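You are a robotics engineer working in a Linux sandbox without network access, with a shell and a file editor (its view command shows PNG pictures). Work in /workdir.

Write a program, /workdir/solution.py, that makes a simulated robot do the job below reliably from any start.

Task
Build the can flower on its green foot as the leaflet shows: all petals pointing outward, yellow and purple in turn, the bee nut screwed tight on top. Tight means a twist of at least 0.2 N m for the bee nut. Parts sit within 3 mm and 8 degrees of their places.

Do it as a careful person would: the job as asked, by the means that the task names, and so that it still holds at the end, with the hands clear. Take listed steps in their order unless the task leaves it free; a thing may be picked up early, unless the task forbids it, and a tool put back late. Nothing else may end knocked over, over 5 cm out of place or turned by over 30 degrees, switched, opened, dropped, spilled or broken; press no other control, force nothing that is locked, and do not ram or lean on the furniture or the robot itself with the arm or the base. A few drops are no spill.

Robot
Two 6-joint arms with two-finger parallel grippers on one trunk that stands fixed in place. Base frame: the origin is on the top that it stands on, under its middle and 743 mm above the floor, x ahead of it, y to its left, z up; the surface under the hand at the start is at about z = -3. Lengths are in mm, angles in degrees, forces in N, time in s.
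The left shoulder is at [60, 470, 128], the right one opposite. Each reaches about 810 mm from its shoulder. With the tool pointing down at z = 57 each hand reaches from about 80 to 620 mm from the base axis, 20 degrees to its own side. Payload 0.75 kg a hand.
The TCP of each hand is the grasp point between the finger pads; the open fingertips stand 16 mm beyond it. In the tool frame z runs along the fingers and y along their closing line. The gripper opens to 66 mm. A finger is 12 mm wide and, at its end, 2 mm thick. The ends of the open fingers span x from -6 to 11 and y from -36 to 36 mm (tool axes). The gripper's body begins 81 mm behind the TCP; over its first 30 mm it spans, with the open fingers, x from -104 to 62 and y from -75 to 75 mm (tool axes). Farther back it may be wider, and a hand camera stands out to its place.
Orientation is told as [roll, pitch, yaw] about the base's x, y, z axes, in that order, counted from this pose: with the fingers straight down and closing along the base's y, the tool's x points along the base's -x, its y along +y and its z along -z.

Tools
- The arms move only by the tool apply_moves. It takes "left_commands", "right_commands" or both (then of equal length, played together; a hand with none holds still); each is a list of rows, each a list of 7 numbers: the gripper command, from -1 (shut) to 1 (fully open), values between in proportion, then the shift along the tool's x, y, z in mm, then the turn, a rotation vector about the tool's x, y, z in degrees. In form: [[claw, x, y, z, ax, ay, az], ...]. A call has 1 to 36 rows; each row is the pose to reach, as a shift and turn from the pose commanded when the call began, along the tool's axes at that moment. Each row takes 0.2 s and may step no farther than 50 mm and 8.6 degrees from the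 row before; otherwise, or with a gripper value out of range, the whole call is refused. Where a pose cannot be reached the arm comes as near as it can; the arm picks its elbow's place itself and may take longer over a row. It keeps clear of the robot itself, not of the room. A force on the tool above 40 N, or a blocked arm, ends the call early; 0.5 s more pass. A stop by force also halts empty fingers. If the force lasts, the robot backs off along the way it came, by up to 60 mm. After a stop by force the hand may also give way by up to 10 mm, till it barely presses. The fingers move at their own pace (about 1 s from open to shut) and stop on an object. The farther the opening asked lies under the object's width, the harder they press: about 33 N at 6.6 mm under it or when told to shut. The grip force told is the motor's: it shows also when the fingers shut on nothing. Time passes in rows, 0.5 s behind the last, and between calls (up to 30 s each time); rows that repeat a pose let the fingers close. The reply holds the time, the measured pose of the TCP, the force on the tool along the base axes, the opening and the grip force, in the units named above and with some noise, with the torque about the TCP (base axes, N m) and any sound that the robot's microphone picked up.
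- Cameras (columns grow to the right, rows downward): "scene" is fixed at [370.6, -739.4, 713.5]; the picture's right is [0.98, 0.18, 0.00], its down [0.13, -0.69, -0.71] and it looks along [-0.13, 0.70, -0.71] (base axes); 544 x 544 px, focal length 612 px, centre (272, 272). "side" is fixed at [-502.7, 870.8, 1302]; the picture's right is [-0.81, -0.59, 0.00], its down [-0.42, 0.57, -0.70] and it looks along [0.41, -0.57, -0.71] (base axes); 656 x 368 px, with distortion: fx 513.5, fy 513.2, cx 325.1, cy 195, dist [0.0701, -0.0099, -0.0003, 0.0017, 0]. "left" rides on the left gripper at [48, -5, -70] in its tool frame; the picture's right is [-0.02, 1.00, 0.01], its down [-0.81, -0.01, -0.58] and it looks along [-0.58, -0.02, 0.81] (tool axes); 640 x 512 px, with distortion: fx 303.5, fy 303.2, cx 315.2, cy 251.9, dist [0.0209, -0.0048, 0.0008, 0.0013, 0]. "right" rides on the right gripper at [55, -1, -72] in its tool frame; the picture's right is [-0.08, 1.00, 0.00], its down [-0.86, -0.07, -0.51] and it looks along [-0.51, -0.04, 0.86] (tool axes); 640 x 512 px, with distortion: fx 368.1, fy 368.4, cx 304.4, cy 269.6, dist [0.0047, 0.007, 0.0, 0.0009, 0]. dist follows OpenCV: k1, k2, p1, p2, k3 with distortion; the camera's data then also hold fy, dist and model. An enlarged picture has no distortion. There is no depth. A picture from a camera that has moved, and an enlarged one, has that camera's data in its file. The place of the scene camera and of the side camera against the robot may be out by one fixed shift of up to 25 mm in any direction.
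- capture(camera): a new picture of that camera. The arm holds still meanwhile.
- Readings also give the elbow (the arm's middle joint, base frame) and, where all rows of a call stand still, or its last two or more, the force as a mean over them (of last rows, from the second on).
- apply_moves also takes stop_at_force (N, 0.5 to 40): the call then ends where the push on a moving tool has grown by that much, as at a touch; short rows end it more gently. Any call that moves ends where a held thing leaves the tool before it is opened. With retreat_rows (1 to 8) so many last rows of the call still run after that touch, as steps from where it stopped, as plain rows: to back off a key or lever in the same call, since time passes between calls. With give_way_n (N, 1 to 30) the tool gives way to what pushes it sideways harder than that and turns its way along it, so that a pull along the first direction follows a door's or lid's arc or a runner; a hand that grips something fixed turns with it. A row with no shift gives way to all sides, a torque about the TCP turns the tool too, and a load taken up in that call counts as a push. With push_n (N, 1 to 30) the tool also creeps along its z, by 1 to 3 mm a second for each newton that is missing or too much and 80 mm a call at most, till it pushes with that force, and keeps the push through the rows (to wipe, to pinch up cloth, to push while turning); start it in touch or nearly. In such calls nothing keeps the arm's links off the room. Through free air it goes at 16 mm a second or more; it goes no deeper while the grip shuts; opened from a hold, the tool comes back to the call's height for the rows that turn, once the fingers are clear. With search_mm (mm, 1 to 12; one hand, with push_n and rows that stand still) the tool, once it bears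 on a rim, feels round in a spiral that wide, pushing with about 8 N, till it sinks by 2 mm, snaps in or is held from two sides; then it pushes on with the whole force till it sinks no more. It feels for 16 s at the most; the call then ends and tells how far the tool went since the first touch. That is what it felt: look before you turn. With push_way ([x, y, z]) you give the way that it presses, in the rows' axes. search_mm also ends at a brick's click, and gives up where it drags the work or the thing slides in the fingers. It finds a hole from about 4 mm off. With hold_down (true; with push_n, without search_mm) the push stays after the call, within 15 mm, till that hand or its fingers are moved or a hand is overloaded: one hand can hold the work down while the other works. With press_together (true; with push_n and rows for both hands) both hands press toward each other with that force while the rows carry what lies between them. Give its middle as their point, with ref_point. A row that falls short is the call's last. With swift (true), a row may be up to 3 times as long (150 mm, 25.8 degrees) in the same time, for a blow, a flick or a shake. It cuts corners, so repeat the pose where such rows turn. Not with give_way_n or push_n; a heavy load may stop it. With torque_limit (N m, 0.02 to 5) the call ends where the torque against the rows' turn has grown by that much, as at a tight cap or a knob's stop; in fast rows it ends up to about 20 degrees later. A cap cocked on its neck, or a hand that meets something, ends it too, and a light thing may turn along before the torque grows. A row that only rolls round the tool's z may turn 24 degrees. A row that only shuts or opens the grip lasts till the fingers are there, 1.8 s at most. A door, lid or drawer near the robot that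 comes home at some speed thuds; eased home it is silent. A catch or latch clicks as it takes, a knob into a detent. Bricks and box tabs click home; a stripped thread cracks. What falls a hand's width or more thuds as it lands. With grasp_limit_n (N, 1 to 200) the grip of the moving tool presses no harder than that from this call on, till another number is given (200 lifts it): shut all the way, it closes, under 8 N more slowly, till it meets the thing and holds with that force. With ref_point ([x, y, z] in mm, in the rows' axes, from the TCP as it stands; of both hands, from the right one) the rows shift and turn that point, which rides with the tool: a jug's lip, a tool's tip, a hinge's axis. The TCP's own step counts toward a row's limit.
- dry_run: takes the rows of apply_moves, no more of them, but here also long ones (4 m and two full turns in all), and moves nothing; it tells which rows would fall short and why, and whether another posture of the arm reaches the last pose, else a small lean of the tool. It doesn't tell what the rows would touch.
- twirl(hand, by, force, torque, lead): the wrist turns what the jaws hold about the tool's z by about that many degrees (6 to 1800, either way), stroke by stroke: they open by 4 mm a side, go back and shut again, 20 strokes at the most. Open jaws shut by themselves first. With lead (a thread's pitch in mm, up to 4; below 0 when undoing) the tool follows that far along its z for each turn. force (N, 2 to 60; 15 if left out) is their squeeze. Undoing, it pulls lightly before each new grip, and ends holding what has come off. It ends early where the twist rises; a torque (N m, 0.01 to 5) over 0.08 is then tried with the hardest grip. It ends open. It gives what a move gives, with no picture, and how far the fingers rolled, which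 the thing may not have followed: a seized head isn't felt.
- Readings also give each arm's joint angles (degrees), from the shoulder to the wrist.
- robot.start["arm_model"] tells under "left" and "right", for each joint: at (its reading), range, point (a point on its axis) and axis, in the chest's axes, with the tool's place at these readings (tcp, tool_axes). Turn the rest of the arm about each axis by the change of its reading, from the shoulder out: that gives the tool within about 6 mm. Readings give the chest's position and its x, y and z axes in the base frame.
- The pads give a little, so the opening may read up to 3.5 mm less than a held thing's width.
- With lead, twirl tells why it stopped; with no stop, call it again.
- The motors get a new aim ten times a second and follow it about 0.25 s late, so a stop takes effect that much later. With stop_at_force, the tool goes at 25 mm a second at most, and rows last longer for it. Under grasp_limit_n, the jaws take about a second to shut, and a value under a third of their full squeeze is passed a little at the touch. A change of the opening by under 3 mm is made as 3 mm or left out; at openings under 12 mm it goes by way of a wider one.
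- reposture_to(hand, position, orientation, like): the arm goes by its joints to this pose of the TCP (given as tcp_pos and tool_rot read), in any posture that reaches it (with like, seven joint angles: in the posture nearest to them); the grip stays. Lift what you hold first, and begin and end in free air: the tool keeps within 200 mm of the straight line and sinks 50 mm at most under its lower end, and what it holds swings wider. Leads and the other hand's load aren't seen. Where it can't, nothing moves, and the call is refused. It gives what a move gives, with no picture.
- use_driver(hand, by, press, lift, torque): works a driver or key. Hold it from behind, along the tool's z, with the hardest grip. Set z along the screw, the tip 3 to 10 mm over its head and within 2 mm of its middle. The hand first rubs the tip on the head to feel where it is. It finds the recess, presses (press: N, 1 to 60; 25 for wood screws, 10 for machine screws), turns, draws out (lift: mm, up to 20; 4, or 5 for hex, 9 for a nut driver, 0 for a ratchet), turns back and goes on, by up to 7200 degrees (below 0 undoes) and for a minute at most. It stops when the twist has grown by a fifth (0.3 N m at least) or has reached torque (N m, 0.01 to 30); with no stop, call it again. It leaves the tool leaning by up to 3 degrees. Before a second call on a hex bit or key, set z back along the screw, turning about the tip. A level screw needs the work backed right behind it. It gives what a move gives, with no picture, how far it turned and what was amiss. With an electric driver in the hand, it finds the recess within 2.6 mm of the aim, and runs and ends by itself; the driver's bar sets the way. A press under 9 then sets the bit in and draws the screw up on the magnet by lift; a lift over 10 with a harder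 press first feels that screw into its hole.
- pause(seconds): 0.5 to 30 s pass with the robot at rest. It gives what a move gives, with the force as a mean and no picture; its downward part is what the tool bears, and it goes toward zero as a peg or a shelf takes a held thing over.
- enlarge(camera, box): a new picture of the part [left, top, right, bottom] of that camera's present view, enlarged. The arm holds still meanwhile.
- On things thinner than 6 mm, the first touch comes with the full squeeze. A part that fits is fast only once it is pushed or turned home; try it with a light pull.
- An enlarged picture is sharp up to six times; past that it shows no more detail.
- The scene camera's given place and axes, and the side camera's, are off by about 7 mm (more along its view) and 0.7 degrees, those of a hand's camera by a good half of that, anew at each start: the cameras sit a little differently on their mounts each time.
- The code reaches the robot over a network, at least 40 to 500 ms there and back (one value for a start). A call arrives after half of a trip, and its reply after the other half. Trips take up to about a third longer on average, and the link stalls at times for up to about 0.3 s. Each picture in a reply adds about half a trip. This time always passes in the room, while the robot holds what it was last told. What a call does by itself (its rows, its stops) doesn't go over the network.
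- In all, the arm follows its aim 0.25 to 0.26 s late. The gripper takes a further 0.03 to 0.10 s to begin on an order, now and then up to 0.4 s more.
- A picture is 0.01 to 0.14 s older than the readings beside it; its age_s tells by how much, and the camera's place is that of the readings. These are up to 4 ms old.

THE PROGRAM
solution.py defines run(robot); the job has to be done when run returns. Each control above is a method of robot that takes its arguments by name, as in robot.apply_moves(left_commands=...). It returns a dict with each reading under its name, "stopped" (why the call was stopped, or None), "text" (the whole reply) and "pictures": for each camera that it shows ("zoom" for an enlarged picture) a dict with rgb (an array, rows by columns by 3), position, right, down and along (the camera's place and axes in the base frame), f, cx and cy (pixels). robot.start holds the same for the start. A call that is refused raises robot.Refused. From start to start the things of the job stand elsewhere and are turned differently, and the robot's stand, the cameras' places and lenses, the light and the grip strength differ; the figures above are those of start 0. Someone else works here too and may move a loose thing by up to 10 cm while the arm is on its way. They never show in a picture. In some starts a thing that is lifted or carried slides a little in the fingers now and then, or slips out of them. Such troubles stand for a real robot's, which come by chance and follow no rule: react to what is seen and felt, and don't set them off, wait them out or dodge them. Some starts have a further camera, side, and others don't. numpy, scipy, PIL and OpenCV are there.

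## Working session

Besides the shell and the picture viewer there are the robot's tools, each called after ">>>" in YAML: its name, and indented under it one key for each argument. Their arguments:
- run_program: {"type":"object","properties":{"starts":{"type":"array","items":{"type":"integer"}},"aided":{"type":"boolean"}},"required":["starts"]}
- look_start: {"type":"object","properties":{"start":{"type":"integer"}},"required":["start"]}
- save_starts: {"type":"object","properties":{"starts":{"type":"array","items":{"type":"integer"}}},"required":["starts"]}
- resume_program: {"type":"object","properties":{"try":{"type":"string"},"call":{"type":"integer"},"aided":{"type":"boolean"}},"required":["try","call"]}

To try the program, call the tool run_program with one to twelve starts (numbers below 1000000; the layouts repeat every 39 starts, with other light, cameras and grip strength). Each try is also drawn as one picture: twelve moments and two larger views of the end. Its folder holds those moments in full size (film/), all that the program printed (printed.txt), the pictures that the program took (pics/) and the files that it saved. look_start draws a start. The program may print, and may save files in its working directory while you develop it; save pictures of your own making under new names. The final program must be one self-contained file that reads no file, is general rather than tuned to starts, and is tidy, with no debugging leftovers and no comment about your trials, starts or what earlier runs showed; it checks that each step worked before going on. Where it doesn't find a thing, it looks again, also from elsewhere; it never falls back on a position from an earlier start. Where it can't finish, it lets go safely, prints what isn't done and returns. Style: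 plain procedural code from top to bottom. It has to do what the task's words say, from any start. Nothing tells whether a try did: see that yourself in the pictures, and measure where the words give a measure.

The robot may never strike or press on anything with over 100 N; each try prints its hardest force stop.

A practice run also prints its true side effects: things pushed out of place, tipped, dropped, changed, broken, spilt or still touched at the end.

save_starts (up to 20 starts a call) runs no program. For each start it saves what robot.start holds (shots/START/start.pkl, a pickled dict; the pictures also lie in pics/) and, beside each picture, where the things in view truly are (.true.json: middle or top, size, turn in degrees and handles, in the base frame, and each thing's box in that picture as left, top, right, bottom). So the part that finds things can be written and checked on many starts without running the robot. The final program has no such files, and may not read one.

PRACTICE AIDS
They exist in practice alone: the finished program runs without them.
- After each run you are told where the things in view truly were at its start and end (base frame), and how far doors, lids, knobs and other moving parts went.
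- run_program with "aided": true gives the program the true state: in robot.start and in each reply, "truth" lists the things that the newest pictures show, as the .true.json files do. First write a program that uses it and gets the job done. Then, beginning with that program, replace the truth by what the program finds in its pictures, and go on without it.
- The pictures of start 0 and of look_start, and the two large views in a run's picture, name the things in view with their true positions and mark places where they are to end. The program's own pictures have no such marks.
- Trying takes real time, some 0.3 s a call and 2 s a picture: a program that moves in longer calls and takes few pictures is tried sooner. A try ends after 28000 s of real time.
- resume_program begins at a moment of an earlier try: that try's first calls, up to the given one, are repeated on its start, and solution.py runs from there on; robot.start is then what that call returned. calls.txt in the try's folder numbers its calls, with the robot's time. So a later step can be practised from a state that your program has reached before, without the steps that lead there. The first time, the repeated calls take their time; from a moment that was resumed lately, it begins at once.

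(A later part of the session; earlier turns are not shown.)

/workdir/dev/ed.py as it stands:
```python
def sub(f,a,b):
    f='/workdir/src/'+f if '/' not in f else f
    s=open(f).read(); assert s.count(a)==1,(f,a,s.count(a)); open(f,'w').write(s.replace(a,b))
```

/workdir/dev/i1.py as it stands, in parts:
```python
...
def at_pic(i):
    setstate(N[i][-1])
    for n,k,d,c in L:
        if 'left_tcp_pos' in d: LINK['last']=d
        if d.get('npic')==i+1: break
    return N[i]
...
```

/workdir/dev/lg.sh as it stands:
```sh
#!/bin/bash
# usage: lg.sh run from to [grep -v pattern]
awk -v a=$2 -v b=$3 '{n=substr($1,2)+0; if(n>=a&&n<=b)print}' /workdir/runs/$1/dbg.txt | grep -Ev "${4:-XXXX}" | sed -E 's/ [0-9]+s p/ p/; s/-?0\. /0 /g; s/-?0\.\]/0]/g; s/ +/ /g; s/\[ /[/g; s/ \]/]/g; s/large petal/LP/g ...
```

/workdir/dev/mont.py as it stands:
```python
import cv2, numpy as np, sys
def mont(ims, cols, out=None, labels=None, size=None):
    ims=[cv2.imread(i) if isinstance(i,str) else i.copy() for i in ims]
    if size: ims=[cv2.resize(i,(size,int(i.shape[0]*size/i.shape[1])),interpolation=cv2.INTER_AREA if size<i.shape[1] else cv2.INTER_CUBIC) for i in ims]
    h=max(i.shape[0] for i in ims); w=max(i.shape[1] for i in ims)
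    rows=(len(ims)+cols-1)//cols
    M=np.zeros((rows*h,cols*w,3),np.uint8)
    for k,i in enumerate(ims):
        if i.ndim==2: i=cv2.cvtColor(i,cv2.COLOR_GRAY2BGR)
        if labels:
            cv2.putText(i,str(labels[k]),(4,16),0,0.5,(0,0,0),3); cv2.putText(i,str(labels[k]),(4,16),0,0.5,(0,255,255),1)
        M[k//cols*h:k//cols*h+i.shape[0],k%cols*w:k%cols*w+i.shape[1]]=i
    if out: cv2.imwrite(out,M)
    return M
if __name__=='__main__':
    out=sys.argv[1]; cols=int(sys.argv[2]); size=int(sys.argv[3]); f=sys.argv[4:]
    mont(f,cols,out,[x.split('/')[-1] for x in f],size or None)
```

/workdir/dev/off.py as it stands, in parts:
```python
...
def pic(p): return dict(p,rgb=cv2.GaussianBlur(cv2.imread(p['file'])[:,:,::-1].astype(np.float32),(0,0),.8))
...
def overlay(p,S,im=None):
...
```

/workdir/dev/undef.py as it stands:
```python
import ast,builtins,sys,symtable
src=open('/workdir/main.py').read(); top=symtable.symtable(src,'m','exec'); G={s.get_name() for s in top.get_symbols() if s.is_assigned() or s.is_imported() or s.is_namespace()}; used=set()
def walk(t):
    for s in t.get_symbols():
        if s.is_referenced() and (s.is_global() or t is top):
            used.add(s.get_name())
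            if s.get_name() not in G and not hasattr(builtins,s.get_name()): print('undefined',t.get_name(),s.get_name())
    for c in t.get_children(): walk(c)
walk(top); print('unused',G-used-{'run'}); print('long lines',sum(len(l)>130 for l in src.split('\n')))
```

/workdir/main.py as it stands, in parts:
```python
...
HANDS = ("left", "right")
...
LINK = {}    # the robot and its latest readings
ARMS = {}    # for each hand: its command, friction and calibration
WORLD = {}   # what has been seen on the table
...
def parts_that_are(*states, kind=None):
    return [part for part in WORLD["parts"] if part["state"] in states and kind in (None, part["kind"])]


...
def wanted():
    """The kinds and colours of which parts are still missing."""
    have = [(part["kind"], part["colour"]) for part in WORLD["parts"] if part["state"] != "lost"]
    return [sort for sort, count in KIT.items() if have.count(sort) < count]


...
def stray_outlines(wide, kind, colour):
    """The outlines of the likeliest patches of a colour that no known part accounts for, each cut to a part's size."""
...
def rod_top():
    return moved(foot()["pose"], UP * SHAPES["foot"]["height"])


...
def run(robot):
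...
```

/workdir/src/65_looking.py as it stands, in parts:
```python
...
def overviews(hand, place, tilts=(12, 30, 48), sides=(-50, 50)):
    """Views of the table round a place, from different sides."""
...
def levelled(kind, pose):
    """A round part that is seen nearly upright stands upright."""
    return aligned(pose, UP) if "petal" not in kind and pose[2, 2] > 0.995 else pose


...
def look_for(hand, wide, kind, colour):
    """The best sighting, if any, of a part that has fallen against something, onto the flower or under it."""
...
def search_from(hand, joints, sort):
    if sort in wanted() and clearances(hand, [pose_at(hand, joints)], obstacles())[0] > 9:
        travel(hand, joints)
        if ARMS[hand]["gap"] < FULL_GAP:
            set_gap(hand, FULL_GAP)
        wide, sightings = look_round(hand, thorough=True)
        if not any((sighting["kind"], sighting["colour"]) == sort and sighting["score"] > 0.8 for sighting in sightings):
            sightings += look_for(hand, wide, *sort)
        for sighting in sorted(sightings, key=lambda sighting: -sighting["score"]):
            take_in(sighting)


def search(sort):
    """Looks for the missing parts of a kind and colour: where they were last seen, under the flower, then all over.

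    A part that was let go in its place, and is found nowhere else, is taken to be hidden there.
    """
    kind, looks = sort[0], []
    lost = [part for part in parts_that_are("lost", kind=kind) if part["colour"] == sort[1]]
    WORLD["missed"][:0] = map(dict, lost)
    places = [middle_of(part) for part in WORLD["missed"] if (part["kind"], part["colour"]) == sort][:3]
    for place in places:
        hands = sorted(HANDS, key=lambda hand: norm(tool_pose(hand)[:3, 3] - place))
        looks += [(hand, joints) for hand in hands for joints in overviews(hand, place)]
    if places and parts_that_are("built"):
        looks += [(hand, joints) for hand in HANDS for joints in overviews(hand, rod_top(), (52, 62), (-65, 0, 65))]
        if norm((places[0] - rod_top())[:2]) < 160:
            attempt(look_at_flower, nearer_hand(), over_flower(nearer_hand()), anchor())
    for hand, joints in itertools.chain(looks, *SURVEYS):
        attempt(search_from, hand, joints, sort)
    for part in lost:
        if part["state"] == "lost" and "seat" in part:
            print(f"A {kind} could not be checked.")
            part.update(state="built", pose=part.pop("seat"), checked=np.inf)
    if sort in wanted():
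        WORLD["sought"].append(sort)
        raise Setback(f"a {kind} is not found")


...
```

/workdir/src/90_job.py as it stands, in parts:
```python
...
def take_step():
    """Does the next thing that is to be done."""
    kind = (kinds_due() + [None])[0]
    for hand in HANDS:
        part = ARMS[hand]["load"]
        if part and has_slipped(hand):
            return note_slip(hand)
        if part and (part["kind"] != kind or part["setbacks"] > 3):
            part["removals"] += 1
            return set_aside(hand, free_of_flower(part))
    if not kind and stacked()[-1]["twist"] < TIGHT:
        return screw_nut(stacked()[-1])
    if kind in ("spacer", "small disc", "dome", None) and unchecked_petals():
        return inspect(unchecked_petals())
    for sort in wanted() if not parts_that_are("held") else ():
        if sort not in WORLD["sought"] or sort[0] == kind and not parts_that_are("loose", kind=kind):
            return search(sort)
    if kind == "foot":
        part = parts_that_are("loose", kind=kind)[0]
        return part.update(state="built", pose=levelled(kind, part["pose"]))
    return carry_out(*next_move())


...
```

```bash
cd /workdir && cat dev/hooks.py dev/drop.py dev/full.py dev/use.sh dev/i1.py dev/p5.py
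```

```text
# ======== development hooks
import pickle, time, os, sys
np.set_printoptions(precision=2, suppress=True, linewidth=200)
LOG = []; COUNT = dict(calls=0, pics=0); T0 = time.time(); DBG = open('dbg.txt', 'w', buffering=1)
def dbg(*a): print('[%d %.0fs p%d]' % (COUNT['calls'], LINK['last']['t'], COUNT['pics'] - 1), *a, file=DBG)
_call = call
def _strip(r):
    d = {a: b for a, b in r.items() if a != 'pictures'}
    if r.get('pictures'): d['pictures'] = {c: {a: b for a, b in p.items() if a != 'rgb'} for c, p in r['pictures'].items()}
    return d
def call(name, **k):
    if not LOG: LOG.append(('start', None, _strip(LINK['robot'].start), {}))
    COUNT['calls'] += 1; r = _call(name, **k); d = _strip(r)
    if r.get('pictures'):
        COUNT['pics'] += 1; d['npic'] = COUNT['pics']; d['q'] = {h: read_joints(h) for h in HANDS}
    if 'truth' in r: LINK['truth'] = r['truth']
    if r.get('stopped'): dbg('STOPPED', name, r['stopped'])
    for line in r.get('text', '').split('\n'):
        if 'sound' in line or 'heard' in line: dbg('SOUND', line)
    LOG.append((name, k, d, {h: ARMS[h]['command'] for h in HANDS}))
    return r
def note(*a): NOTES.append((COUNT['pics'] - 1, pickle.dumps(a)))
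NOTES = []
def save_log(): pickle.dump(LOG, open('log.pkl', 'wb')); pickle.dump(NOTES, open('notes.pkl', 'wb'))
def snap(light=False):
    W = dict(WORLD)
    if light: W.update(fixed=None, parts=[dict(p, sightings=[{'hand': s['hand']} for s in p['sightings']]) for p in W['parts']], sightings=[{k: s[k] for k in ('hand', 'joints')} for s in W['sightings']], clutter=None)
    return W, ARMS
def checkpoint(): pickle.dump(snap(), open('state_%d.pkl' % COUNT['calls'], 'wb'))
_parts_in = parts_in
def parts_in(picture, outline, thorough=False):
    t = time.process_time(); r = _parts_in(picture, outline, thorough); note('parts_in', outline, thorough, r, snap(True))
    if WORLD['surveyed'] and r: dbg('    parts_in', outline.mean(0).round(), round(spread(outline)), [(s['kind'], s['colour'], '%.2f' % s['score']) for s in r], round(time.process_time() - t, 1))
    return r
def desc(m):
    if not m: return 'NONE'
    g=m['grasp']; return '%.1f %s az %.0f lean %.0f steps %d'%(m['cost'],m['hand'][0],wrap(bearing(g[:3,1])-90),np.degrees(np.arctan2(g[2,0],-g[2,2])),m['steps'])
def _wrap(name, after):
    f = globals()[name]
    def g(*a, **k):
        ctx = after(*a, **k); next(ctx)
        try: r = f(*a, **k)
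        except Setback as e:
            try: ctx.send(e)
            except StopIteration: pass
            raise
        try: ctx.send(r)
        except StopIteration: pass
        return r
    globals()[name] = g
FITS = []
def _bf(*a, **k):
    r = yield
    FITS.append(r)
_wrap('best_fit', _bf)
def _fits(): return [('%.2f/%.2f' % (s['score'], s['shown']) if s else None) for s in FITS]
def _idx(part): return [p is part for p in WORLD['parts']].index(True)
def _la(hand, part, *a, **k):
    FITS.clear(); b = part['pose']; before = pickle.dumps(snap(True)); r = yield
    dbg('  look_at', part['kind'], r, _fits(), (part['pose'] - b)[:3, 3].round(1), six_of(inv(b) @ part['pose'])[3:].round(1)); note('look_at', hand, _idx(part), list(FITS), pickle.loads(before))
_wrap('look_at', _la)
def _lh(hand, *a, **k):
    FITS.clear(); part = ARMS[hand]['load']; b = inv(part['grasp']); before = pickle.dumps(snap(True)); r = yield
    n = inv(part['grasp']); dbg('  in_hand', r, _fits(), 'gap', finger_gap(hand), (n - b)[:3, 3].round(1), rot_vector(n[:3, :3] @ b[:3, :3].T).round(1)); note('in_hand', hand, _idx(part), list(FITS), pickle.loads(before))
_wrap('look_in_hand', _lh)
def _co(part, move):
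    if part['state'] == 'loose': checkpoint(); save_log()
    dbg('MOVE', part['kind'], part['colour'], part['state'], part['pose'][:3, 3].round(), 'tilt %.0f' % angle_between(part['pose'][:3, 2], UP), desc(move), move['place'].get('slot', move['place']['pose'][:3, 3].round() if 'taker' in move['place'] else '')); r = yield
    pass
_wrap('carry_out', _co)
def _di(hand, goal, point, free=True):
    m = miss_of(hand, goal, point); r = yield
    dbg('    dip', '' if free else 'push', round(m[2], 1), miss_of(hand, goal, point).round(1))
_wrap('dip', _di)
def _se(hand, goal, point, across, *a, **k):
    c = COUNT['calls']; m = miss_of(hand, goal, point); r = yield
    dbg('    settle', r or across, COUNT['calls'] - c, m.round(1), miss_of(hand, goal, point).round(1) if COUNT['calls'] > c else '')
_wrap('settle', _se)
def _gl(hand, goal, step=12.0, rest=1, free=True, **k):
    r = yield
    if not free and rest: dbg('    push', miss_of(hand, goal, FINGERTIP).round(1), LINK['last'][hand + '_ft_force'])
_wrap('glide', _gl)
def restore(robot, f):
    W, A = pickle.load(open('/workdir/runs/' + f, 'rb')); LINK.update(robot=robot, last=robot.start); WORLD.update(W); ARMS.update(A); build_shapes(W['scale'])
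def _ts():
    r = yield
    if isinstance(r, Setback): dbg('STEP-SETBACK', r)
_wrap('take_step', _ts)
for _n in ('search', 'set_aside', 'note_slip', 'find_flower'):
    def _w(*a, _n=_n, **k):
        c = COUNT['calls']; r = yield
        if COUNT['calls'] > c: dbg(_n.upper(), a[0], r, 'calls', COUNT['calls'] - c)
    _wrap(_n, _w)
_search0 = search
def search(kind):
    if COUNT['pics'] > 1300: raise RuntimeError('too many pictures')
    return _search0(kind)
def _ro(hand, start, angles, force, *a, **k):
    r = yield
    b = [p for p in WORLD['parts'] if p['kind'] == 'bee'][0]
    dbg('    screw', round(angles[-1]), 'T', r, miss_of(hand, start, FINGERTIP).round(1), 'Fz', LINK['last'][hand + '_ft_force'][2], 'gap', finger_gap(hand), 'rise %.1f' % b.get('rise', 0))
_wrap('screw', _ro)
def _ti(*a):
    checkpoint(); r = yield
_wrap('tighten', _ti)
import traceback
def attempt(act, *a, **k):
    try: act(*a, **k)
    except Setback as e:
        if act is not take_step: dbg('SETBACK', act.__name__, e)
    except (ValueError, IndexError, cv2.error): dbg('ERROR', traceback.format_exc())
for _n in ('inspect', 'confirm', 'screw_nut', 'look_for'):
    def _w(*a, _n=_n, **k):
        c = COUNT['calls']
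        if _n in ('inspect', 'screw_nut'): checkpoint(); dbg(_n.upper())
        r = yield
        if r: dbg(_n.upper(), r if not isinstance(r, list) else [(s['score'], s['pose'][:3, 3]) for s in r])
    _wrap(_n, _w)
_run = run
def finish():
    checkpoint(); save_log(); dbg('END', kinds_due()[:1], len(kinds_due()), [p['twist'] for p in WORLD['parts'] if p['kind'] == 'bee']); print(COUNT, round(time.time() - T0), round(time.process_time()))
_take_step = take_step
def take_step():
    if time.time() - T0 > 4500: raise RuntimeError('too long')
    return _take_step()
def _lp(hand, disc):
    b = disc['pose']; r = yield
    dbg('  past', '%.2f/%.2f' % (LAST[0]['score'], LAST[0]['shown']), (LAST[0]['pose'] - b)[:3, 3].round(1))
_wrap('look_past_fingers', _lp)
LAST = [None, None]
def _fp(picture, kind, pose, *a, **k):
    r = yield
    LAST[:] = r, pose
_wrap('fit_pose', _fp)
def _lr(hand, near):
    r = yield
    if not r: dbg('  tip', '%.2f/%.2f' % (LAST[0]['score'], LAST[0]['shown']), (rod_top() - LAST[1][:3, 3]).round(1)); note('tip', hand, 0, [LAST[0]], snap(True))
_wrap('look_at_rod', _lr)
def _tu(hand, disc):
    b = disc['pose']; r = yield
    if disc['pose'] is not b: dbg('  TRUE_UP', round(wrap(bearing(disc['pose'][:3, 0]) - bearing(b[:3, 0])), 1))
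_wrap('true_up', _tu)
def _tr(hand, goal, *a, **k):
    if goal is not PARKED:
        c = clearances(hand, [pose_at(hand, goal)], obstacles())[0]
        if c < 0 or joint_room(goal) < 0: dbg('   TIGHTGOAL', round(c, 1), round(joint_room(goal), 1))
    r = yield
_wrap('travel', _tr)
PATIENCE=40
_bf0=build_flower
def build_flower():
    dbg(WORLD['calibration'],wanted(),[ARMS[h]['finger_score'] for h in HANDS],round(time.time()-T0),round(time.process_time())); _bf0()
def run(robot):
    try: _run(robot)
    except Exception as e: print(repr(e)[:100]); DBG.write(traceback.format_exc())
    finally: finish()
PATIENCE=30
_follow0=follow; DICE=[]; DROPS=[]
def follow(hand,path,rest=1,free=True,**o):
    if not DICE: DICE.append(np.random.default_rng(int(abs(LINK['robot'].start['left_tcp_pos'][0]*10+LINK['robot'].start['right_tcp_pos'][1]*1000))))
    part=ARMS[hand]['load']
    if part and part['state']=='held' and free and o.get('swift') and len(path)>2 and len(DROPS)<7 and DICE[0].random()<len(path)*(0.04 if part['kind'] in ('bee','dome','spacer','small disc') else 0.015)*(0.3 if any(p is part for p in DROPS) else 1):
        k=DICE[0].integers(2,len(path)+1); DROPS.append(part)
        _follow0(hand,path[:k],0,False,last_gap=finger_gap(hand)+12,**o); dbg('INJECTED-SETBACK',part['kind'],(tool_pose(hand)[:3,3]-foot()['pose'][:3,3]).round())
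        set_gap(hand,0); raise Setback('dropped')
    return _follow0(hand,path,rest,free,**o)
PATIENCE=40
_bf0=build_flower
def build_flower():
    dbg(WORLD['calibration'],wanted(),[ARMS[h]['finger_score'] for h in HANDS],round(time.time()-T0),round(time.process_time())); _bf0()
def run(robot):
    try: _run(robot)
    except Exception as e: print(repr(e)[:100]); DBG.write(traceback.format_exc())
    finally: finish()
#!/bin/bash
cd /workdir && dev/build.sh && cat main.py dev/hooks.py dev/$1.py > solution.py && python3 -m py_compile solution.py
from f2 import *
run=sys.argv[1]; L,P=load(run); N=dict(notes(run))
W,A=pickle.load(open(sorted(glob.glob(f'/workdir/runs/{run}/state_*.pkl'))[0],'rb')); WORLD.update(W)
def at_pic(i):
    setstate(N[i][-1])
    for n,k,d,c in L:
        if 'left_tcp_pos' in d: LINK['last']=d
        if d.get('npic')==i+1: break
    return N[i]
def desc(m):
    if not m: return 'NONE'
    g=m['grasp']; return '%.1f %s az %.0f lean %.0f steps %d'%(m['cost'],m['hand'][0],wrap(bearing(g[:3,1])-90),np.degrees(np.arctan2(g[2,0],-g[2,2])),m['steps'])
if __name__=='__main__':
  for i in map(int,sys.argv[2:]):
    a=at_pic(i); part=WORLD['parts'][a[2]]; hand=a[1]; ARMS[hand]['load']=part
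    print(moved(part['grasp'],FINGERTIP), part['grasp'][:3,2], part['pose'][:3,3], foot()['pose'][:3,3])
    tree=obstacles(part); g=part['grasp'][None]
    for pl in goals_for(part):
        print(pl['slot'],reach_costs(pl,g).ravel(),[ (joints_for(hand,t[0]).round(), ease(hand,t,grip_width(part['kind'])+PLAY,tree).round(2)) for t in tool_ways(pl,g)])
    t=time.time(); print(desc(plan(part,goals_for(part))),time.time()-t, np.array(free_spots(part,tree)))
# redo the search on stored wide pictures, zooms being cut from the best stored picture of that pose
from p4 import *
import main, subprocess
def redo(i):
    a=at_pic(i); WORLD.setdefault('missed',[]); p=pic(P[i]); t=time.time()
    r=parts_in(p,a[1],True); print(i,[(s['kind'],round(s['score'],2),s['pose'][:3,3].round(),s['pose'][2,:3]) for s in r],round(time.time()-t,1)); return r
if __name__=='__main__':
    best=None
    for i in map(int,sys.argv[2:]):
        for s in redo(i):
            if (s['kind'],s['colour']) in wanted() and (not best or s['score']>best['score']): best=s
    take_in(best); p=[p for p in parts_that_are('loose') if same_part(p,best,12)][0]; why(p); p['setbacks']=9; t=time.time(); m=rough_move(p); print('rough',desc(m),m and (p['pose']@m['grasp'])[:3,1:3].T,time.time()-t)
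```

```bash
cd /workdir/dev && cat > /tmp/e.py <<'EOF'
from ed import sub
sub('65_looking.py','''        looks += [(hand, joints) for hand in HANDS for joints in overviews(hand, rod_top(), (52, 62), (-65, 0, 65))]
''','''        for place, hand in itertools.product((places[0], rod_top()), HANDS):
            looks += [(hand, joints) for joints in overviews(hand, place, (50, 60), (-65, 0, 65))]
''')
sub('65_looking.py','''        if not any((sighting["kind"], sighting["colour"]) == sort and sighting["score"] > 0.8 for sighting in sightings):
            sightings += look_for(hand, wide, *sort)
''','''        clear = any((sighting["kind"], sighting["colour"]) == sort and sighting["score"] > 0.8 for sighting in sightings)
        if parts_that_are("built") and not clear:
            sightings += look_for(hand, wide, *sort)
''')
sub('90_job.py','''    for sort in wanted() if not parts_that_are("held") else ():
        if sort not in WORLD["sought"] or sort[0] == kind and not parts_that_are("loose", kind=kind):
            return search(sort)
    if kind == "foot":
        part = parts_that_are("loose", kind=kind)[0]
        return part.update(state="built", pose=levelled(kind, part["pose"]))
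''','''    for part in parts_that_are("loose", kind="foot"):
        return part.update(state="built", pose=levelled("foot", part["pose"]))
    for sort in wanted() if not parts_that_are("held") else ():
        if sort not in WORLD["sought"] or sort[0] == kind and not parts_that_are("loose", kind=kind):
            return search(sort)
''')
EOF
python3 - < /tmp/e.py; cd .. && dev/build.sh; cd dev; python3 undef.py; cat ../src/40_pictures.py ../src/50_fitting.py
```

```text
unused {'SURVEY', 'change'}
long lines 0
# ---------------------------------------------------------------- pictures

HUES = {"purple": (255, 315, 0.2), "teal": (146, 192, 0.25), "green": (85, 146, 0.2), "yellow": (42, 72, 0.3),
        "brass": (30, 50, 0.44), "wood": (22, 46, 0.25), "orange": (8, 34, 0.5)}


def take_picture(hand, box=None):
    taken = call("enlarge", camera=hand, box=box or [0, 0, *ARMS[hand]["lens"]["size"].tolist()])["pictures"]["zoom"]
    return dict(lens_of(taken), hand=hand, joints=read_joints(hand), gap=finger_gap(hand),
                rgb=cv2.GaussianBlur(np.asarray(taken["rgb"], np.float32), (0, 0), 0.8))


def zoom_on(hand, points, margin):
    """An enlarged picture that shows these points with a margin round them."""
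    lens, local = ARMS[hand]["lens"], moved(inv(tool_pose(hand) @ ARMS[hand]["mount"]), points)
    size, spots = lens["size"], pixels(lens, local)
    pad = margin * lens["focal"] / max(local[:, 2].mean(), 50)
    low, high = np.clip(spots.min(0) - pad, 0, size), np.clip(spots.max(0) + pad, 0, size)
    half = size / 2 * np.clip(((high - low) / size).max(), 1 / 6, 1)
    middle = np.clip((low + high) / 2, half, size - half)
    return take_picture(hand, np.round(np.r_[middle - half, middle + half]).astype(int).tolist())


def camera_of(picture):
    return pose_at(picture["hand"], picture["joints"]) @ ARMS[picture["hand"]]["mount"]


def pixels(picture, local):
    return local[..., :2] / np.maximum(local[..., 2:], 5.0) * picture["focal"] + picture["centre"]


def inside(picture, spots, border=3):
    return ((spots >= border) & (spots < picture["size"] - 1 - border)).all(-1)


def on_level(picture, spots, height):
    """Where the rays of these pixels pass a height over the table."""
    camera = camera_of(picture)
    slopes = (np.atleast_2d(spots) - picture["centre"]) / picture["focal"]
    rays = np.c_[slopes, np.ones(len(slopes))] @ camera[:3, :3].T
    return camera[:3, 3] + rays * (WORLD["table"] + height - camera[2, 3]) / np.minimum(rays[:, 2:], -0.05)


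def values_at(image, spots):
    columns, rows = np.clip(np.round(spots), 0, np.array(image.shape[1::-1]) - 1).astype(int).T
    return image[rows, columns]


def grown(mask, reach):
    brush = cv2.getStructuringElement(cv2.MORPH_ELLIPSE, (2 * int(reach) + 1,) * 2)
    return cv2.dilate(mask.astype(np.uint8), brush) > 0


def patches(mask, least):
    """The connected patches of a mask that have at least so many pixels, the largest first."""
    _, labels, stats, _ = cv2.connectedComponentsWithStats(mask.astype(np.uint8), connectivity=4)
    return [labels == i for i in 1 + np.argsort(-stats[1:, 4]) if stats[i, 4] >= least]


def outline_of(mask):
    return cv2.convexHull(cv2.findNonZero(mask.astype(np.uint8)))[:, 0].astype(float)


def finger_solids(gap):
    """The corners of convex solids that cover the fingers, in the tool frame."""
    rim = np.array([[5.6, -0.4, 0.4], [5.6, 2.5, 0.4], [22, 4.4, -52], [20, 28, -52],
                    [26.5, 6.6, -68], [26.5, 35, -68], [26.5, 8, -88], [26.5, 35, -88]]) + [0, gap / 2, 0]
    return [FINGERTIP + np.vstack([corners * [way, side, 1] for way in (-1, 1)])
            for side in (-1, 1) for corners in (rim[:4], rim[2:])]


def covered(picture, solids):
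    """The pixels that these convex solids cover."""
    mask, back = np.zeros(picture["rgb"].shape[:2], np.uint8), inv(camera_of(picture))
    for corners in solids:
        cv2.fillConvexPoly(mask, cv2.convexHull(np.round(pixels(picture, moved(back, corners))).astype(np.int32)), 1)
    return mask > 0


def finger_mask(picture):
    tool = pose_at(picture["hand"], picture["joints"])
    return covered(picture, [moved(tool, corners) for corners in finger_solids(picture["gap"])])


def parts_mask(picture, parts):
    return covered(picture, [moved(part["pose"], corners) for part in parts for corners in SHAPES[part["kind"]]["corners"]])


def steepness(picture):
    """The change of colour from pixel to pixel, as a share of the brightness."""
    smooth = np.log(cv2.GaussianBlur(picture["rgb"], (0, 0), 0.8) + 25)
    return np.hypot(cv2.Sobel(smooth, -1, 1, 0), cv2.Sobel(smooth, -1, 0, 1)).max(2) / 8


def learn_cast(picture):
    """Takes a camera's colour cast from the grey table."""
    rgb = picture["rgb"]
    plain = rgb[(steepness(picture) < 0.015) & (rgb.min(2) > 70) & (rgb.max(2) < 245) & (rgb.min(2) > 0.65 * rgb.max(2))]
    if len(plain) > 1000:
        ARMS[picture["hand"]]["casts"].append(np.median(plain / plain.mean(1, keepdims=True), axis=0))


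def tones(picture):
    """Hue, saturation and brightness, with the colour cast taken out."""
    if "tones" not in picture:
        cast = np.median(ARMS[picture["hand"]]["casts"] or [np.ones(3)], axis=0)
        picture["tones"] = cv2.split(cv2.cvtColor(np.float32(picture["rgb"] / cast / 255), cv2.COLOR_RGB2HSV))
    return picture["tones"]


def colour_mask(picture, colour):
    hue, saturation, brightness = tones(picture)
    if colour == "white":
        return (saturation < 0.25) & (brightness > 0.25)
    low, high, least = HUES[colour]
    high = high + 8 * (picture["rgb"][..., 0] > 245)  # too much light shifts warm colours toward yellow
    return (hue >= low) & (hue < high) & (saturation > least) & (saturation * brightness > 0.06)


def table_mask(picture):
    """The pixels of a wide picture that show bare table: large, smooth, grey patches."""
    _, saturation, brightness = tones(picture)
    plain = (saturation < 0.16) & (brightness > 0.17) & ~grown(steepness(picture) > 0.025, 1)
    plain &= ~grown(finger_mask(picture), 6)
    return np.any([np.zeros_like(plain)] + patches(plain, (0.27 * picture["focal"]) ** 2), axis=0)


def spots_in(picture):
    """The outlines, on the table, of what may be parts in a wide picture."""
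    table, fingers = table_mask(picture), grown(finger_mask(picture), 8)
    warm = colour_mask(picture, "wood") | colour_mask(picture, "orange") | colour_mask(picture, "brass")
    masks = [colour_mask(picture, colour) for colour in ("purple", "teal", "green", "yellow")]
    masks = [~grown(~grown(mask, 2), 2) for mask in masks + [warm]]
    if WORLD["surveyed"]:
        known = grown(parts_mask(picture, parts_that_are("loose", "built")), 4)
        table, masks = table | grown(known, 4), [mask & ~known for mask in masks]
    pale = grown(~grown(table | fingers | (tones(picture)[1] > 0.3), 6), 6)
    spots = []
    for mask in [~table, pale] + masks:
        for patch in patches(mask, 25):
            away, outline = cv2.distanceTransform(np.uint8(~patch), cv2.DIST_L2, 3), outline_of(patch)
            bare = max(table[(away > 4) & (away < reach)].sum() / (away < reach)[away > 4].sum() for reach in (10, 28))
            if bare > 0.22 and not fingers[patch].any() and inside(picture, outline).all():
                points = on_level(picture, outline, 8)
                if 3.5 < spread(points) < 80:
                    spots.append(points)
    return sorted(spots, key=spread, reverse=True)


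def spread(points):
    return norm(points - points.mean(0), axis=1).max()


# ---------------------------------------------------------------- finding a part's pose in a picture

GOOD_FIT = 0.55


def facing_edges(shape, eye):
    """Which edge samples show from this place in the part's frame, unless something is in front."""
    edges = shape["edges"]
    first, second = (np.einsum("ij,ij->i", eye - edges[:, :3], edges[:, i:i + 3]) > 0 for i in (6, 9))
    return np.flatnonzero(np.where(edges[:, 12] < 0, first & second, (first != second) | (first & (edges[:, 12] > 0))))


def behind(points, eye, planes, margin=0.0):
    """Which points a convex solid hides from the eye."""
    slope = (eye - points) @ planes[:, :3].T
    crossing = (margin - points @ planes[:, :3].T - planes[:, 3]) / np.where(slope == 0, 1e-9, slope)
    return np.where(slope < 0, crossing, 0).max(1, initial=0) < np.where(slope >= 0, crossing, 1).min(1, initial=1)


def hand_screens(hand, tool, gap, part=None):
    """What the hand and its load put in the camera's way, as (pose, planes)."""
    screens, load = [(tool, planes_of(corners)) for corners in finger_solids(gap)], ARMS[hand]["load"]
    if load and load is not part:
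        screens += [(tool @ inv(load["grasp"]), planes) for planes in SHAPES[load["kind"]]["planes"]]
    return screens


def part_screens(place, part=None):
    """What stands in a camera's way near a place, as (pose, planes)."""
    fingers = [(tool_pose(hand), planes_of(corners)) for hand in offering_hands() for corners in finger_solids(finger_gap(hand))]
    return fingers + [(near["pose"], planes) for near in parts_that_are("loose", "built")
                      if near is not part and norm((middle_of(near) - place)[:2]) < 100
                      for planes in SHAPES[near["kind"]]["planes"]]


def screens_in(picture, place, part=None):
    tool = pose_at(picture["hand"], picture["joints"])
    return hand_screens(picture["hand"], tool, picture["gap"], part) + part_screens(place, part)


def unscreened(points, eye, screens, margin=0.3):
    free = np.ones(len(points), bool)
    for pose, planes in screens:
        back = inv(pose)
        free[free] = ~behind(moved(back, points[free]), moved(back, eye), planes, margin)
    return free


def middle_of(part):
    return moved(part["pose"], SHAPES[part["kind"]]["middle"])


def seen_edges(picture, kind, pose, screens):
    """The edge samples that the picture shows, and their share of those that face the camera."""
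    shape, camera = SHAPES[kind], camera_of(picture)
    eye = moved(inv(pose), camera[:3, 3])
    chosen = facing_edges(shape, eye)
    for piece, planes in enumerate(shape["planes"]):
        chosen = chosen[(shape["edges piece"][chosen] == piece) | ~behind(shape["edges"][chosen, :3], eye, planes, -0.05)]
    points = moved(pose, shape["edges"][chosen, :3])
    shown = inside(picture, pixels(picture, moved(inv(camera), points))) & unscreened(points, camera[:3, 3], screens)
    return shape["edges"][chosen[shown]], shown.sum() / max(len(shown), 1)


def drawn_edges(picture, local, edges):
    """The pixels of edge samples, and the edges' normals in the picture."""
    spots = pixels(picture, moved(local, edges[:, :3]))
    ways = unit(pixels(picture, moved(local, edges[:, :3] + 0.1 * edges[:, 3:6])) - spots)
    return spots, ways[:, ::-1] * [-1, 1]


def contrasts(picture, spots, normals, reach):
    """The strength of an edge of the right direction at each offset along the normals."""
    step = max(0.5, reach / 20)
    offsets = np.arange(-int(reach / step) - 2, int(reach / step) + 3) * step
    grid = spots[:, None] + normals[:, None] * offsets[:, None]
    left, middle, right = (cv2.remap(picture["rgb"], np.float32(grid + side * normals[:, None, ::-1] * [-1.5, 1.5]),
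                                     None, cv2.INTER_LINEAR, borderMode=cv2.BORDER_REPLICATE) for side in (-1, 0, 1))
    mean = (left + middle + right) / 3
    across = norm(mean[:, 2:] - mean[:, :-2], axis=2) / min(2 * step, 3)
    return offsets[1:-1], np.maximum(across - norm(left - right, axis=2)[:, 1:-1] / 3, 0)


def nearest_edges(picture, spots, normals, reach):
    """How far along each normal the picture's edge lies, and whether there is one."""
    offsets, strength = contrasts(picture, spots, normals, reach)
    before, at, after = strength[:, :-2], strength[:, 1:-1], strength[:, 2:]
    peaks = at * (at >= before) * (at > after) * (at > 1.5)
    best = np.arange(len(spots)), (np.sqrt(peaks) * np.exp(-1.2 * (offsets[1:-1] / reach) ** 2)).argmax(1)
    fine = 0.5 * (before - after)[best] / np.minimum((before - 2 * at + after)[best], -1e-6)
    return offsets[1:-1][best[1]] + np.clip(fine, -1, 1) * (offsets[1] - offsets[0]), peaks[best] > 0


def edge_slopes(picture, local, edges, normals):
    """How many pixels each edge moves for a shift or a turn in the part's own frame."""
    points = moved(local, edges[:, :3])
    pull = np.c_[normals, -(normals * points[:, :2]).sum(1) / points[:, 2]] * picture["focal"] / points[:, 2:]
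    pull = pull @ local[:3, :3]
    return np.c_[pull, np.radians(np.cross(edges[:, :3], pull))]


def slide_onto_edges(picture, local, edges, reach, depth):
    """Shifts a pose in the camera's frame to where most of its edges meet edges of the picture."""
    spots, normals = drawn_edges(picture, local, edges)
    ray = moved(local, edges[:, :3]).mean(0)
    per_mm = picture["focal"] / ray[2]
    steps = np.linspace(-reach, reach, 2 * int(min(reach * per_mm / 1.5, 12)) + 3)
    shifts = np.array(list(itertools.product(steps, steps, np.linspace(-depth, depth, 5))))
    shifts = shifts * [1, 1, 0] + shifts[:, 2:] * unit(ray)
    travels = shifts @ local[:3, :3] @ edge_slopes(picture, local, edges, normals)[:, :3].T
    offsets, strength = contrasts(picture, spots, normals, np.abs(travels).max())
    strength = cv2.GaussianBlur(strength / (strength + 8), (3, 1), 0.6)
    cells = np.round((travels - offsets[0]) / (offsets[1] - offsets[0])).astype(int)
    return shift(*shifts[strength[np.arange(len(edges)), cells].sum(1).argmax()]) @ local


def fit_pose(picture, kind, pose, screens=(), reach=2.0, slack=(8.0, 8.0)):
    """Fits a part's edges to the picture. Slack tells how many mm and degrees the given pose may be off."""
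    camera = camera_of(picture)
    prior = local = inv(camera) @ pose
    stiffness = np.diag(np.repeat(slack, 6 // len(slack)) ** -2.0)
    per_mm = picture["focal"] / max(moved(local, SHAPES[kind]["middle"])[2], 40)
    widest = max(3.0, per_mm * min(reach, SHAPES[kind]["radius"] / 20))
    for turn_number, window in enumerate([*np.geomspace(widest, 2.5, 7), 2.5, 2.5]):
        if turn_number % 4 == 0:
            edges, shown = seen_edges(picture, kind, camera @ local, screens)
            if len(edges) < 20:
                return dict(kind=kind, pose=pose, score=0.0, shown=0.0)
        if turn_number == 0:
            local = slide_onto_edges(picture, local, edges[::1 + len(edges) // 160], reach, slack[0] / 2)
        spots, normals = drawn_edges(picture, local, edges)
        gaps, found = nearest_edges(picture, spots, normals, window)
        slopes, step = edge_slopes(picture, local, edges, normals), np.zeros(6)
        for width in window / np.array([1, 2, 3.5]):
            weights = found / (1 + ((gaps - slopes @ step) / width) ** 2) ** 2 * 1200 / len(edges) / window ** 2
            knowledge = slopes.T @ (slopes * weights[:, None])
            step = np.linalg.solve(knowledge + stiffness, slopes.T @ (weights * gaps) + stiffness @ six_of(inv(local) @ prior))
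        local = local @ nudge(step)
    score = np.mean(found & (np.abs(gaps - slopes @ step) < max(0.8, 0.1 * per_mm)))
    return dict(kind=kind, pose=camera @ local, local=local, score=score, shown=shown, hand=picture["hand"],
                joints=picture["joints"], scale=WORLD["scale"], doubt=inv(knowledge + stiffness))


def paint_share(picture, sighting, colour, screens):
    """The share of a part's painted surface that shows this colour, glare left out."""
    shape, local = SHAPES[sighting["kind"]], sighting["local"]
    skin, eye = shape["skin"][shape["painted"]], inv(local)[:3, 3]
    skin = skin[np.einsum("ij,ij->i", unit(eye - skin[:, :3]), skin[:, 3:]) > 0.3]
    for planes in shape["planes"][1:]:
        skin = skin[~behind(skin[:, :3] + skin[:, 3:], eye, planes)]
    spots = pixels(picture, moved(local, skin[:, :3]))
    spots = spots[inside(picture, spots) & unscreened(moved(sighting["pose"], skin[:, :3]), camera_of(picture)[:3, 3], screens)]
    right = values_at(colour_mask(picture, colour), spots)
    glare = ~right & (values_at(picture["rgb"], spots).max(1, initial=0) > 205) & (values_at(tones(picture)[1], spots) < 0.3)
    return right.sum() / (3 + np.sum(~glare))


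def turned_rests(kind, rests):
    """The given poses, each turned about the vertical in fine steps."""
    period, step = SHAPES[kind]["period"], min(20.0, 300 / SHAPES[kind]["radius"])
    return [turn("z", angle) @ rest for rest in rests
            for angle in np.arange(0, max(period, 1) if abs(rest[2, 2]) > 0.9999 else 360, step)]


def likely_poses(picture, kind, patch, place, rests, count):
    """The best of the given ways to lie near a place, by coarse edges and by a patch of the part's colour."""
    shape, camera = SHAPES[kind], camera_of(picture)
    back = inv(camera)
    cell = max(0.5, shape["radius"] / 42)
    shrink = min(1.0, moved(back, place)[2] / picture["focal"] / cell)
    small = dict(focal=picture["focal"] * shrink, centre=(picture["centre"] + 0.5) * shrink - 0.5)
    corner = pixels(small, moved(back, place)) - 64
    small["centre"] = small["centre"] - corner
    rgb, paint = (cv2.warpAffine(cv2.resize(image, None, fx=shrink, fy=shrink, interpolation=cv2.INTER_AREA),
                                 np.c_[np.eye(2), -corner], (128, 128), borderMode=cv2.BORDER_REPLICATE)
                  for image in (picture["rgb"], np.float32(patch)))
    slope = (cv2.Sobel(rgb, -1, 1, 0) + 1j * cv2.Sobel(rgb, -1, 0, 1)) / 8
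    grain = (slope ** 2).sum(2) / ((np.abs(slope) ** 2).sum(2) + 60)
    waves = np.fft.fftfreq(128) ** 2
    grain, paint = np.fft.fft2(grain) * np.exp(-16 * (waves + waves[:, None])), np.fft.fft2(paint)
    skin, ranked = shape["skin"][shape["painted"]], []
    for rest in rests:
        local = back @ shift(*(place - moved(rest, shape["middle"]))[:2], WORLD["table"]) @ rest
        eye = inv(local)[:3, 3]
        spots, normals = drawn_edges(small, local, shape["edges"][facing_edges(shape, eye)])
        facing = np.maximum(np.einsum("ij,ij->i", unit(eye - skin[:, :3]), skin[:, 3:]), 0)
        match = 0
        for seen, where, weights in ((grain, spots, (normals @ [1, 1j]) ** 2 / len(spots)),
                                     (paint, pixels(small, moved(local, skin[:, :3])), 0.3 * facing / (facing.sum() + 1e-6))):
            pattern = np.zeros((128, 128), np.complex64)
            np.add.at(pattern, tuple(np.round(where[:, ::-1]).astype(int).T % 128), weights)
            match = match + seen * np.fft.fft2(pattern).conj()
        match = np.fft.ifft2(match).real
        way = wrap(np.array(np.unravel_index(match.argmax(), match.shape))[::-1], 128)
        middle = moved(camera @ local, shape["middle"])
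        target = on_level(picture, pixels(picture, moved(back, middle)) + way / shrink, middle[2] - WORLD["table"])[0]
        ranked.append((match.max(), shift(*target - middle) @ camera @ local))
    chosen = []
    for _, pose in sorted(ranked, key=lambda entry: -entry[0]):
        if len(chosen) < count and all(np.trace(pose[:3, :3].T @ taken[:3, :3]) < 2.94 for taken in chosen):
            chosen.append(pose)
    return chosen


def right_way_round(picture, sighting):
    """Tells the two faces of a fallen nut apart: the one with the bee is full of sharp edges."""
    over = shift(z=NUT_HEIGHT * WORLD["scale"]) @ turn("x", 180)
    near, far = sorted((sighting["local"], sighting["local"] @ over), key=lambda local: -inv(local)[2, 3])
    figure, face, core, bore = (
        covered(picture, [moved(camera_of(picture) @ near, WORLD["scale"] * np.r_[circle(r, NUT_HEIGHT, 24), circle(r, z, 24)])])
        for r, z in ((9.5, NUT_HEIGHT + 10), (14, NUT_HEIGHT), (11, NUT_HEIGHT), (5, NUT_HEIGHT)))
    per_mm = picture["focal"] / near[2, 3]
    busy = (steepness(picture) * per_mm > 0.35) & figure & (core | ~face) & ~bore & ~finger_mask(picture)
    local = near if busy.sum() > 22 * per_mm ** 2 else far
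    return dict(sighting, local=local, pose=camera_of(picture) @ local)


def best_fit(picture, kind, colour, poses, part=None, **options):
    """The best fit from these poses, if it is good and shows the colour. A known part in its place need only fit well."""
    screens, best = screens_in(picture, poses[0][:3, 3], part), None
    for pose in poses:
        sighting = fit_pose(picture, kind, pose, screens, **options)
        if 0.33 < sighting["score"]:
            again = fit_pose(picture, kind, sighting["pose"], screens, **dict(options, reach=1.2))
            sighting = again if again["score"] > sighting["score"] - 0.03 else sighting
        sighting["colour"], better = colour, sighting["score"] > (best["score"] if best else GOOD_FIT)
        trusted = not colour or part and sighting["score"] > 0.78 and same_part(part, sighting, 12)
        if better and (trusted or paint_share(picture, sighting, colour, screens) > 0.35):
            best = sighting
            if best["score"] > 0.85:
                break
    if best and colour == "brass" and (best["pose"][2, 2] < 0.9 or 9 < lowest_point(best) < 22 and WORLD["surveyed"]):
        return right_way_round(picture, best)
    return best


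def ways_to_lie(kind, thorough):
    """The poses in which a part is looked for: the common ones, or the rare ones and any slant."""
    rests = SHAPES[kind]["rests"]
    if not thorough:
        return turned_rests(kind, rests.values() if "petal" in kind else [rests["upright"]])
    slants = [turn("y", pitch) @ turn("x", roll) for pitch in (-40, -12, 15, 42) for roll in range(15, 360, 30)]
    slants += [turn("y", -90) @ turn("z", roll) for roll in range(-63, 64, 7)]
    if "petal" not in kind:
        slants = [*list(rests.values())[1:], turn("x", 20), turn("x", 45), turn("x", 135)]
    return turned_rests(kind, [shift(z=-moved(pose, SHAPES[kind]["hull"])[:, 2].min()) @ pose for pose in slants])
```

```bash
cd /workdir/dev && export OMP_NUM_THREADS=1 && cat f2.py | head -50 && ./lg.sh 049_start83 0 100000 'settle|dip|push|look_at|in_hand|past|tip' | grep -n -E "INJECT|SETBACK|SEARCH" | tail -20
```

```text
from off import *
def notes(run):
    for i,b in pickle.load(open(f'/workdir/runs/{run}/notes.pkl','rb')): yield i,pickle.loads(b)
def setstate(s):
    W,A=s; f=WORLD.get('fixed'); WORLD.update(W); WORLD['fixed']=f; [ARMS[h].update(A[h]) for h in HANDS]
    if abs(SHAPES['foot']['height']/152.6-W['scale'])>1e-6: build_shapes(W['scale'])
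if __name__=='__main__':
    # usage: run picnumbers...
    run=sys.argv[1]; L,P=load(run); want=[int(a) for a in sys.argv[2:]]; ims=[]; N={}
    for i,a in notes(run): N[i]=a
    for i in want:
        p=pic(P[i]); a=N.get(i)
        if a: setstate(a[-1]); im=overlay(p,[s for s in a[3] if s][-1:] if a[0]!='parts_in' else a[3])
        else: im=bgr(p)
        cv2.putText(im,str(i),(5,35),0,1.2,(0,0,255),2); cv2.imwrite(f'/tmp/f2_{len(ims)}.png',im); ims.append(f'/tmp/f2_{len(ims)}.png')
    import subprocess; n=len(ims); c=min(n,3 if n<10 else 4)
    subprocess.run(['python3','/workdir/dev/mont.py','/workdir/view/a.png',str(c),str(min(640,1500//c))]+ims)
6:[238 p175] STEP-SETBACK the leaves did not go in
14:[291 p187] STEP-SETBACK stopped in row 11 (right hand): the held thing left the tool; the commanded pose is now the measured one
16:[293 p187] STEP-SETBACK the large disc has slipped out of the fingers
18:[303 p195] SEARCH (large disc, wood) None calls 10
21:[314 p197] INJECTED-SETBACK large disc [-115. -17. 122.]
22:[315 p197] STEP-SETBACK dropped
24:[317 p197] STEP-SETBACK the large disc has slipped out of the fingers
26:[325 p203] SEARCH (large disc, wood) None calls 8
48:[582 p272] INJECTED-SETBACK small disc [-60 102. 235.]
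49:[583 p272] STEP-SETBACK dropped
51:[585 p272] STEP-SETBACK the small disc has slipped out of the fingers
54:[594 p279] SEARCH (small disc, wood) None calls 9
58:[604 p281] INJECTED-SETBACK small disc [-76. 171. 190]
59:[605 p281] STEP-SETBACK dropped
61:[607 p281] STEP-SETBACK the small disc has slipped out of the fingers
108:[1220 p825] SEARCH (small disc, wood) a small disc is not found calls 613
109:[1220 p825] STEP-SETBACK a small disc is not found
156:[1820 p1357] SEARCH (small disc, wood) a small disc is not found calls 600
157:[1820 p1357] STEP-SETBACK a small disc is not found
```

```bash
cd /workdir/dev && export OMP_NUM_THREADS=1 && cat off.py && cat > p7.py <<'EOF'
# look_for on stored wide pictures; zooms cut out of them
from i1 import *
import main, subprocess
def fake(wide):
    def take_picture(hand, box=None):
        k=wide['size'][0]/ARMS[hand]['lens']['size'][0]; b=np.array(box)*k; z=wide['size'][0]/(b[2]-b[0])
        M=np.array([[z,0,(0.5-b[0])*z-0.5],[0,z,(0.5-b[1])*z-0.5]])
        p={a:v for a,v in wide.items() if a!='tones'}
        p.update(rgb=cv2.warpAffine(wide['rgb'],M,tuple(wide['size']),flags=cv2.INTER_CUBIC),focal=wide['focal']*z,centre=M[:,:2]@wide['centre']+M[:,2]); Z.append(p); return p
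    return take_picture
ims=[]
for i in map(int,sys.argv[2:]):
    j=min(k for k in N if k>=i); at_pic(j); WORLD.setdefault('missed',[]); wide=pic(P[i]); Z=[]
    for n,k,d,c in L:
        if 'left_tcp_pos' in d: LINK['last']=d
        if d.get('npic')==i+1: break
    main.take_picture=fake(wide); t=time.time(); sort=wanted()[0]
    r=look_for(wide['hand'],wide,*sort); print(i,sort,len(Z),[(round(s['score'],2),s['pose'][:3,3].round(),s['pose'][2,:3].round(2)) for s in r],round(time.time()-t,1))
    im=overlay(wide,r)
    for o in stray_outlines(wide,*sort): cv2.polylines(im,[o.astype(np.int32)],True,(255,0,0),1)
    cv2.imwrite(f'/tmp/f2_{len(ims)}.png',im); ims.append(f'/tmp/f2_{len(ims)}.png')
n=len(ims); c=min(n,3); subprocess.run(['python3','/workdir/dev/mont.py','/workdir/view/a.png',str(c),str(min(640,1500//c))]+ims)
EOF
python3 p7.py 049_start83 282 294 307
```

```text
import sys,pickle,glob,time; sys.path.insert(0,'/workdir')
import main as M
from main import *
from mont import mont
np.set_printoptions(precision=2,suppress=True,linewidth=200)
def load(run):
    L=pickle.load(open(f'/workdir/runs/{run}/log.pkl','rb')); k=run.split('start')[1]
    L0=L[0][2] if 'left' in L[0][2].get('pictures',{}) else pickle.load(open('/workdir/runs/017_start22/log.pkl','rb'))[0][2]
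    class Rb: start=dict(L0)
    import json
    Rb.start['pictures']={h:dict(json.load(open(f'/workdir/runs/{run}/pics/000_{h}.json')),rgb=np.zeros((512,640,3))) for h in HANDS} if 'pictures' not in L0 else {h:dict(p,rgb=np.zeros((512,640,3))) for h,p in L0['pictures'].items()}
    set_up_arms(Rb); build_shapes(.965); WORLD.update(table=-4,parts=[],fixed=robot_cloud())
    fs=[f for f in sorted(glob.glob(f'/workdir/runs/{run}/pics/*.png'),key=lambda f:int(f.split('/')[-1].split('_')[0])) if '/000_' not in f]
    out=[]
    if 'left' not in L[0][2].get('pictures',{}) and L[0][2].get('pictures'): fs=fs[len(fs)-sum('npic' in e[2] for e in L):]
    for n,k,d,c in L:
        if 'left_tcp_pos' in d: last=d
        if 'npic' in d and len(out)<len(fs):
            p=list(d['pictures'].values())[0]; h=k['camera']
            out.append(dict(size=np.array([640,512]),file=fs[len(out)],hand=h,joints=d['q'].get(h),gap=last.get(h+'_finger_gap'),focal=p['f'],centre=np.array([p['cx'],p['cy']])-.5,truth=d.get('truth'),t=last['t'],tag=p.get('tag'),box=k.get('box')))
    return L,out
def pic(p): return dict(p,rgb=cv2.GaussianBlur(cv2.imread(p['file'])[:,:,::-1].astype(np.float32),(0,0),.8))
def bgr(p): return np.ascontiguousarray(p['rgb'][:,:,::-1].clip(0,255).astype(np.uint8))
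def overlay(p,S,im=None):
    im=bgr(p) if im is None else im
    for side in (-1,1):
        rim=FINGERTIP+[0,side*p['gap']/2,0]+np.array([[-7.5,.56*side,-8],[-5.1,0,0],[5.1,0,0],[8.05,.56*side,-8]])
        cv2.polylines(im,[np.round(16*pixels(p,moved(inv(ARMS[p['hand']]['mount']),rim))).astype(np.int32)],False,(255,255,0),1,cv2.LINE_AA,4)
    for i,s in enumerate(S):
        if 'local' not in s: continue
        E,_=seen_edges(p,s['kind'],camera_of(p)@s['local'],screens_in(p,np.full(3,9999.),ARMS[p['hand']]['load'] if ARMS[p['hand']]['load'] and ARMS[p['hand']]['load']['kind']==s['kind'] else None)); uv,n=drawn_edges(p,s['local'],E); d,f=nearest_edges(p,uv,n,2.5)
        for u,o in zip(uv,f&(abs(d)<1)): cv2.circle(im,tuple(np.round(u*16).astype(int)),26,(0,255,0) if o else (0,0,255),-1,cv2.LINE_AA,4)
        cv2.putText(im,'%s %.2f'%(s['kind'],s['score']),(5,500-36*i),0,1.2,(255,0,0),2)
    return im
282 ('small disc', 'wood') 4 [] 2.4
294 ('small disc', 'wood') 2 [(np.float64(0.58), array([251., 172.,  16.]), array([-0.04,  0.3 , -0.95]))] 1.2
307 ('small disc', 'wood') 4 [(np.float64(0.58), array([251., 174.,  15.]), array([-0.09,  0.25, -0.96]))] 3.0
```

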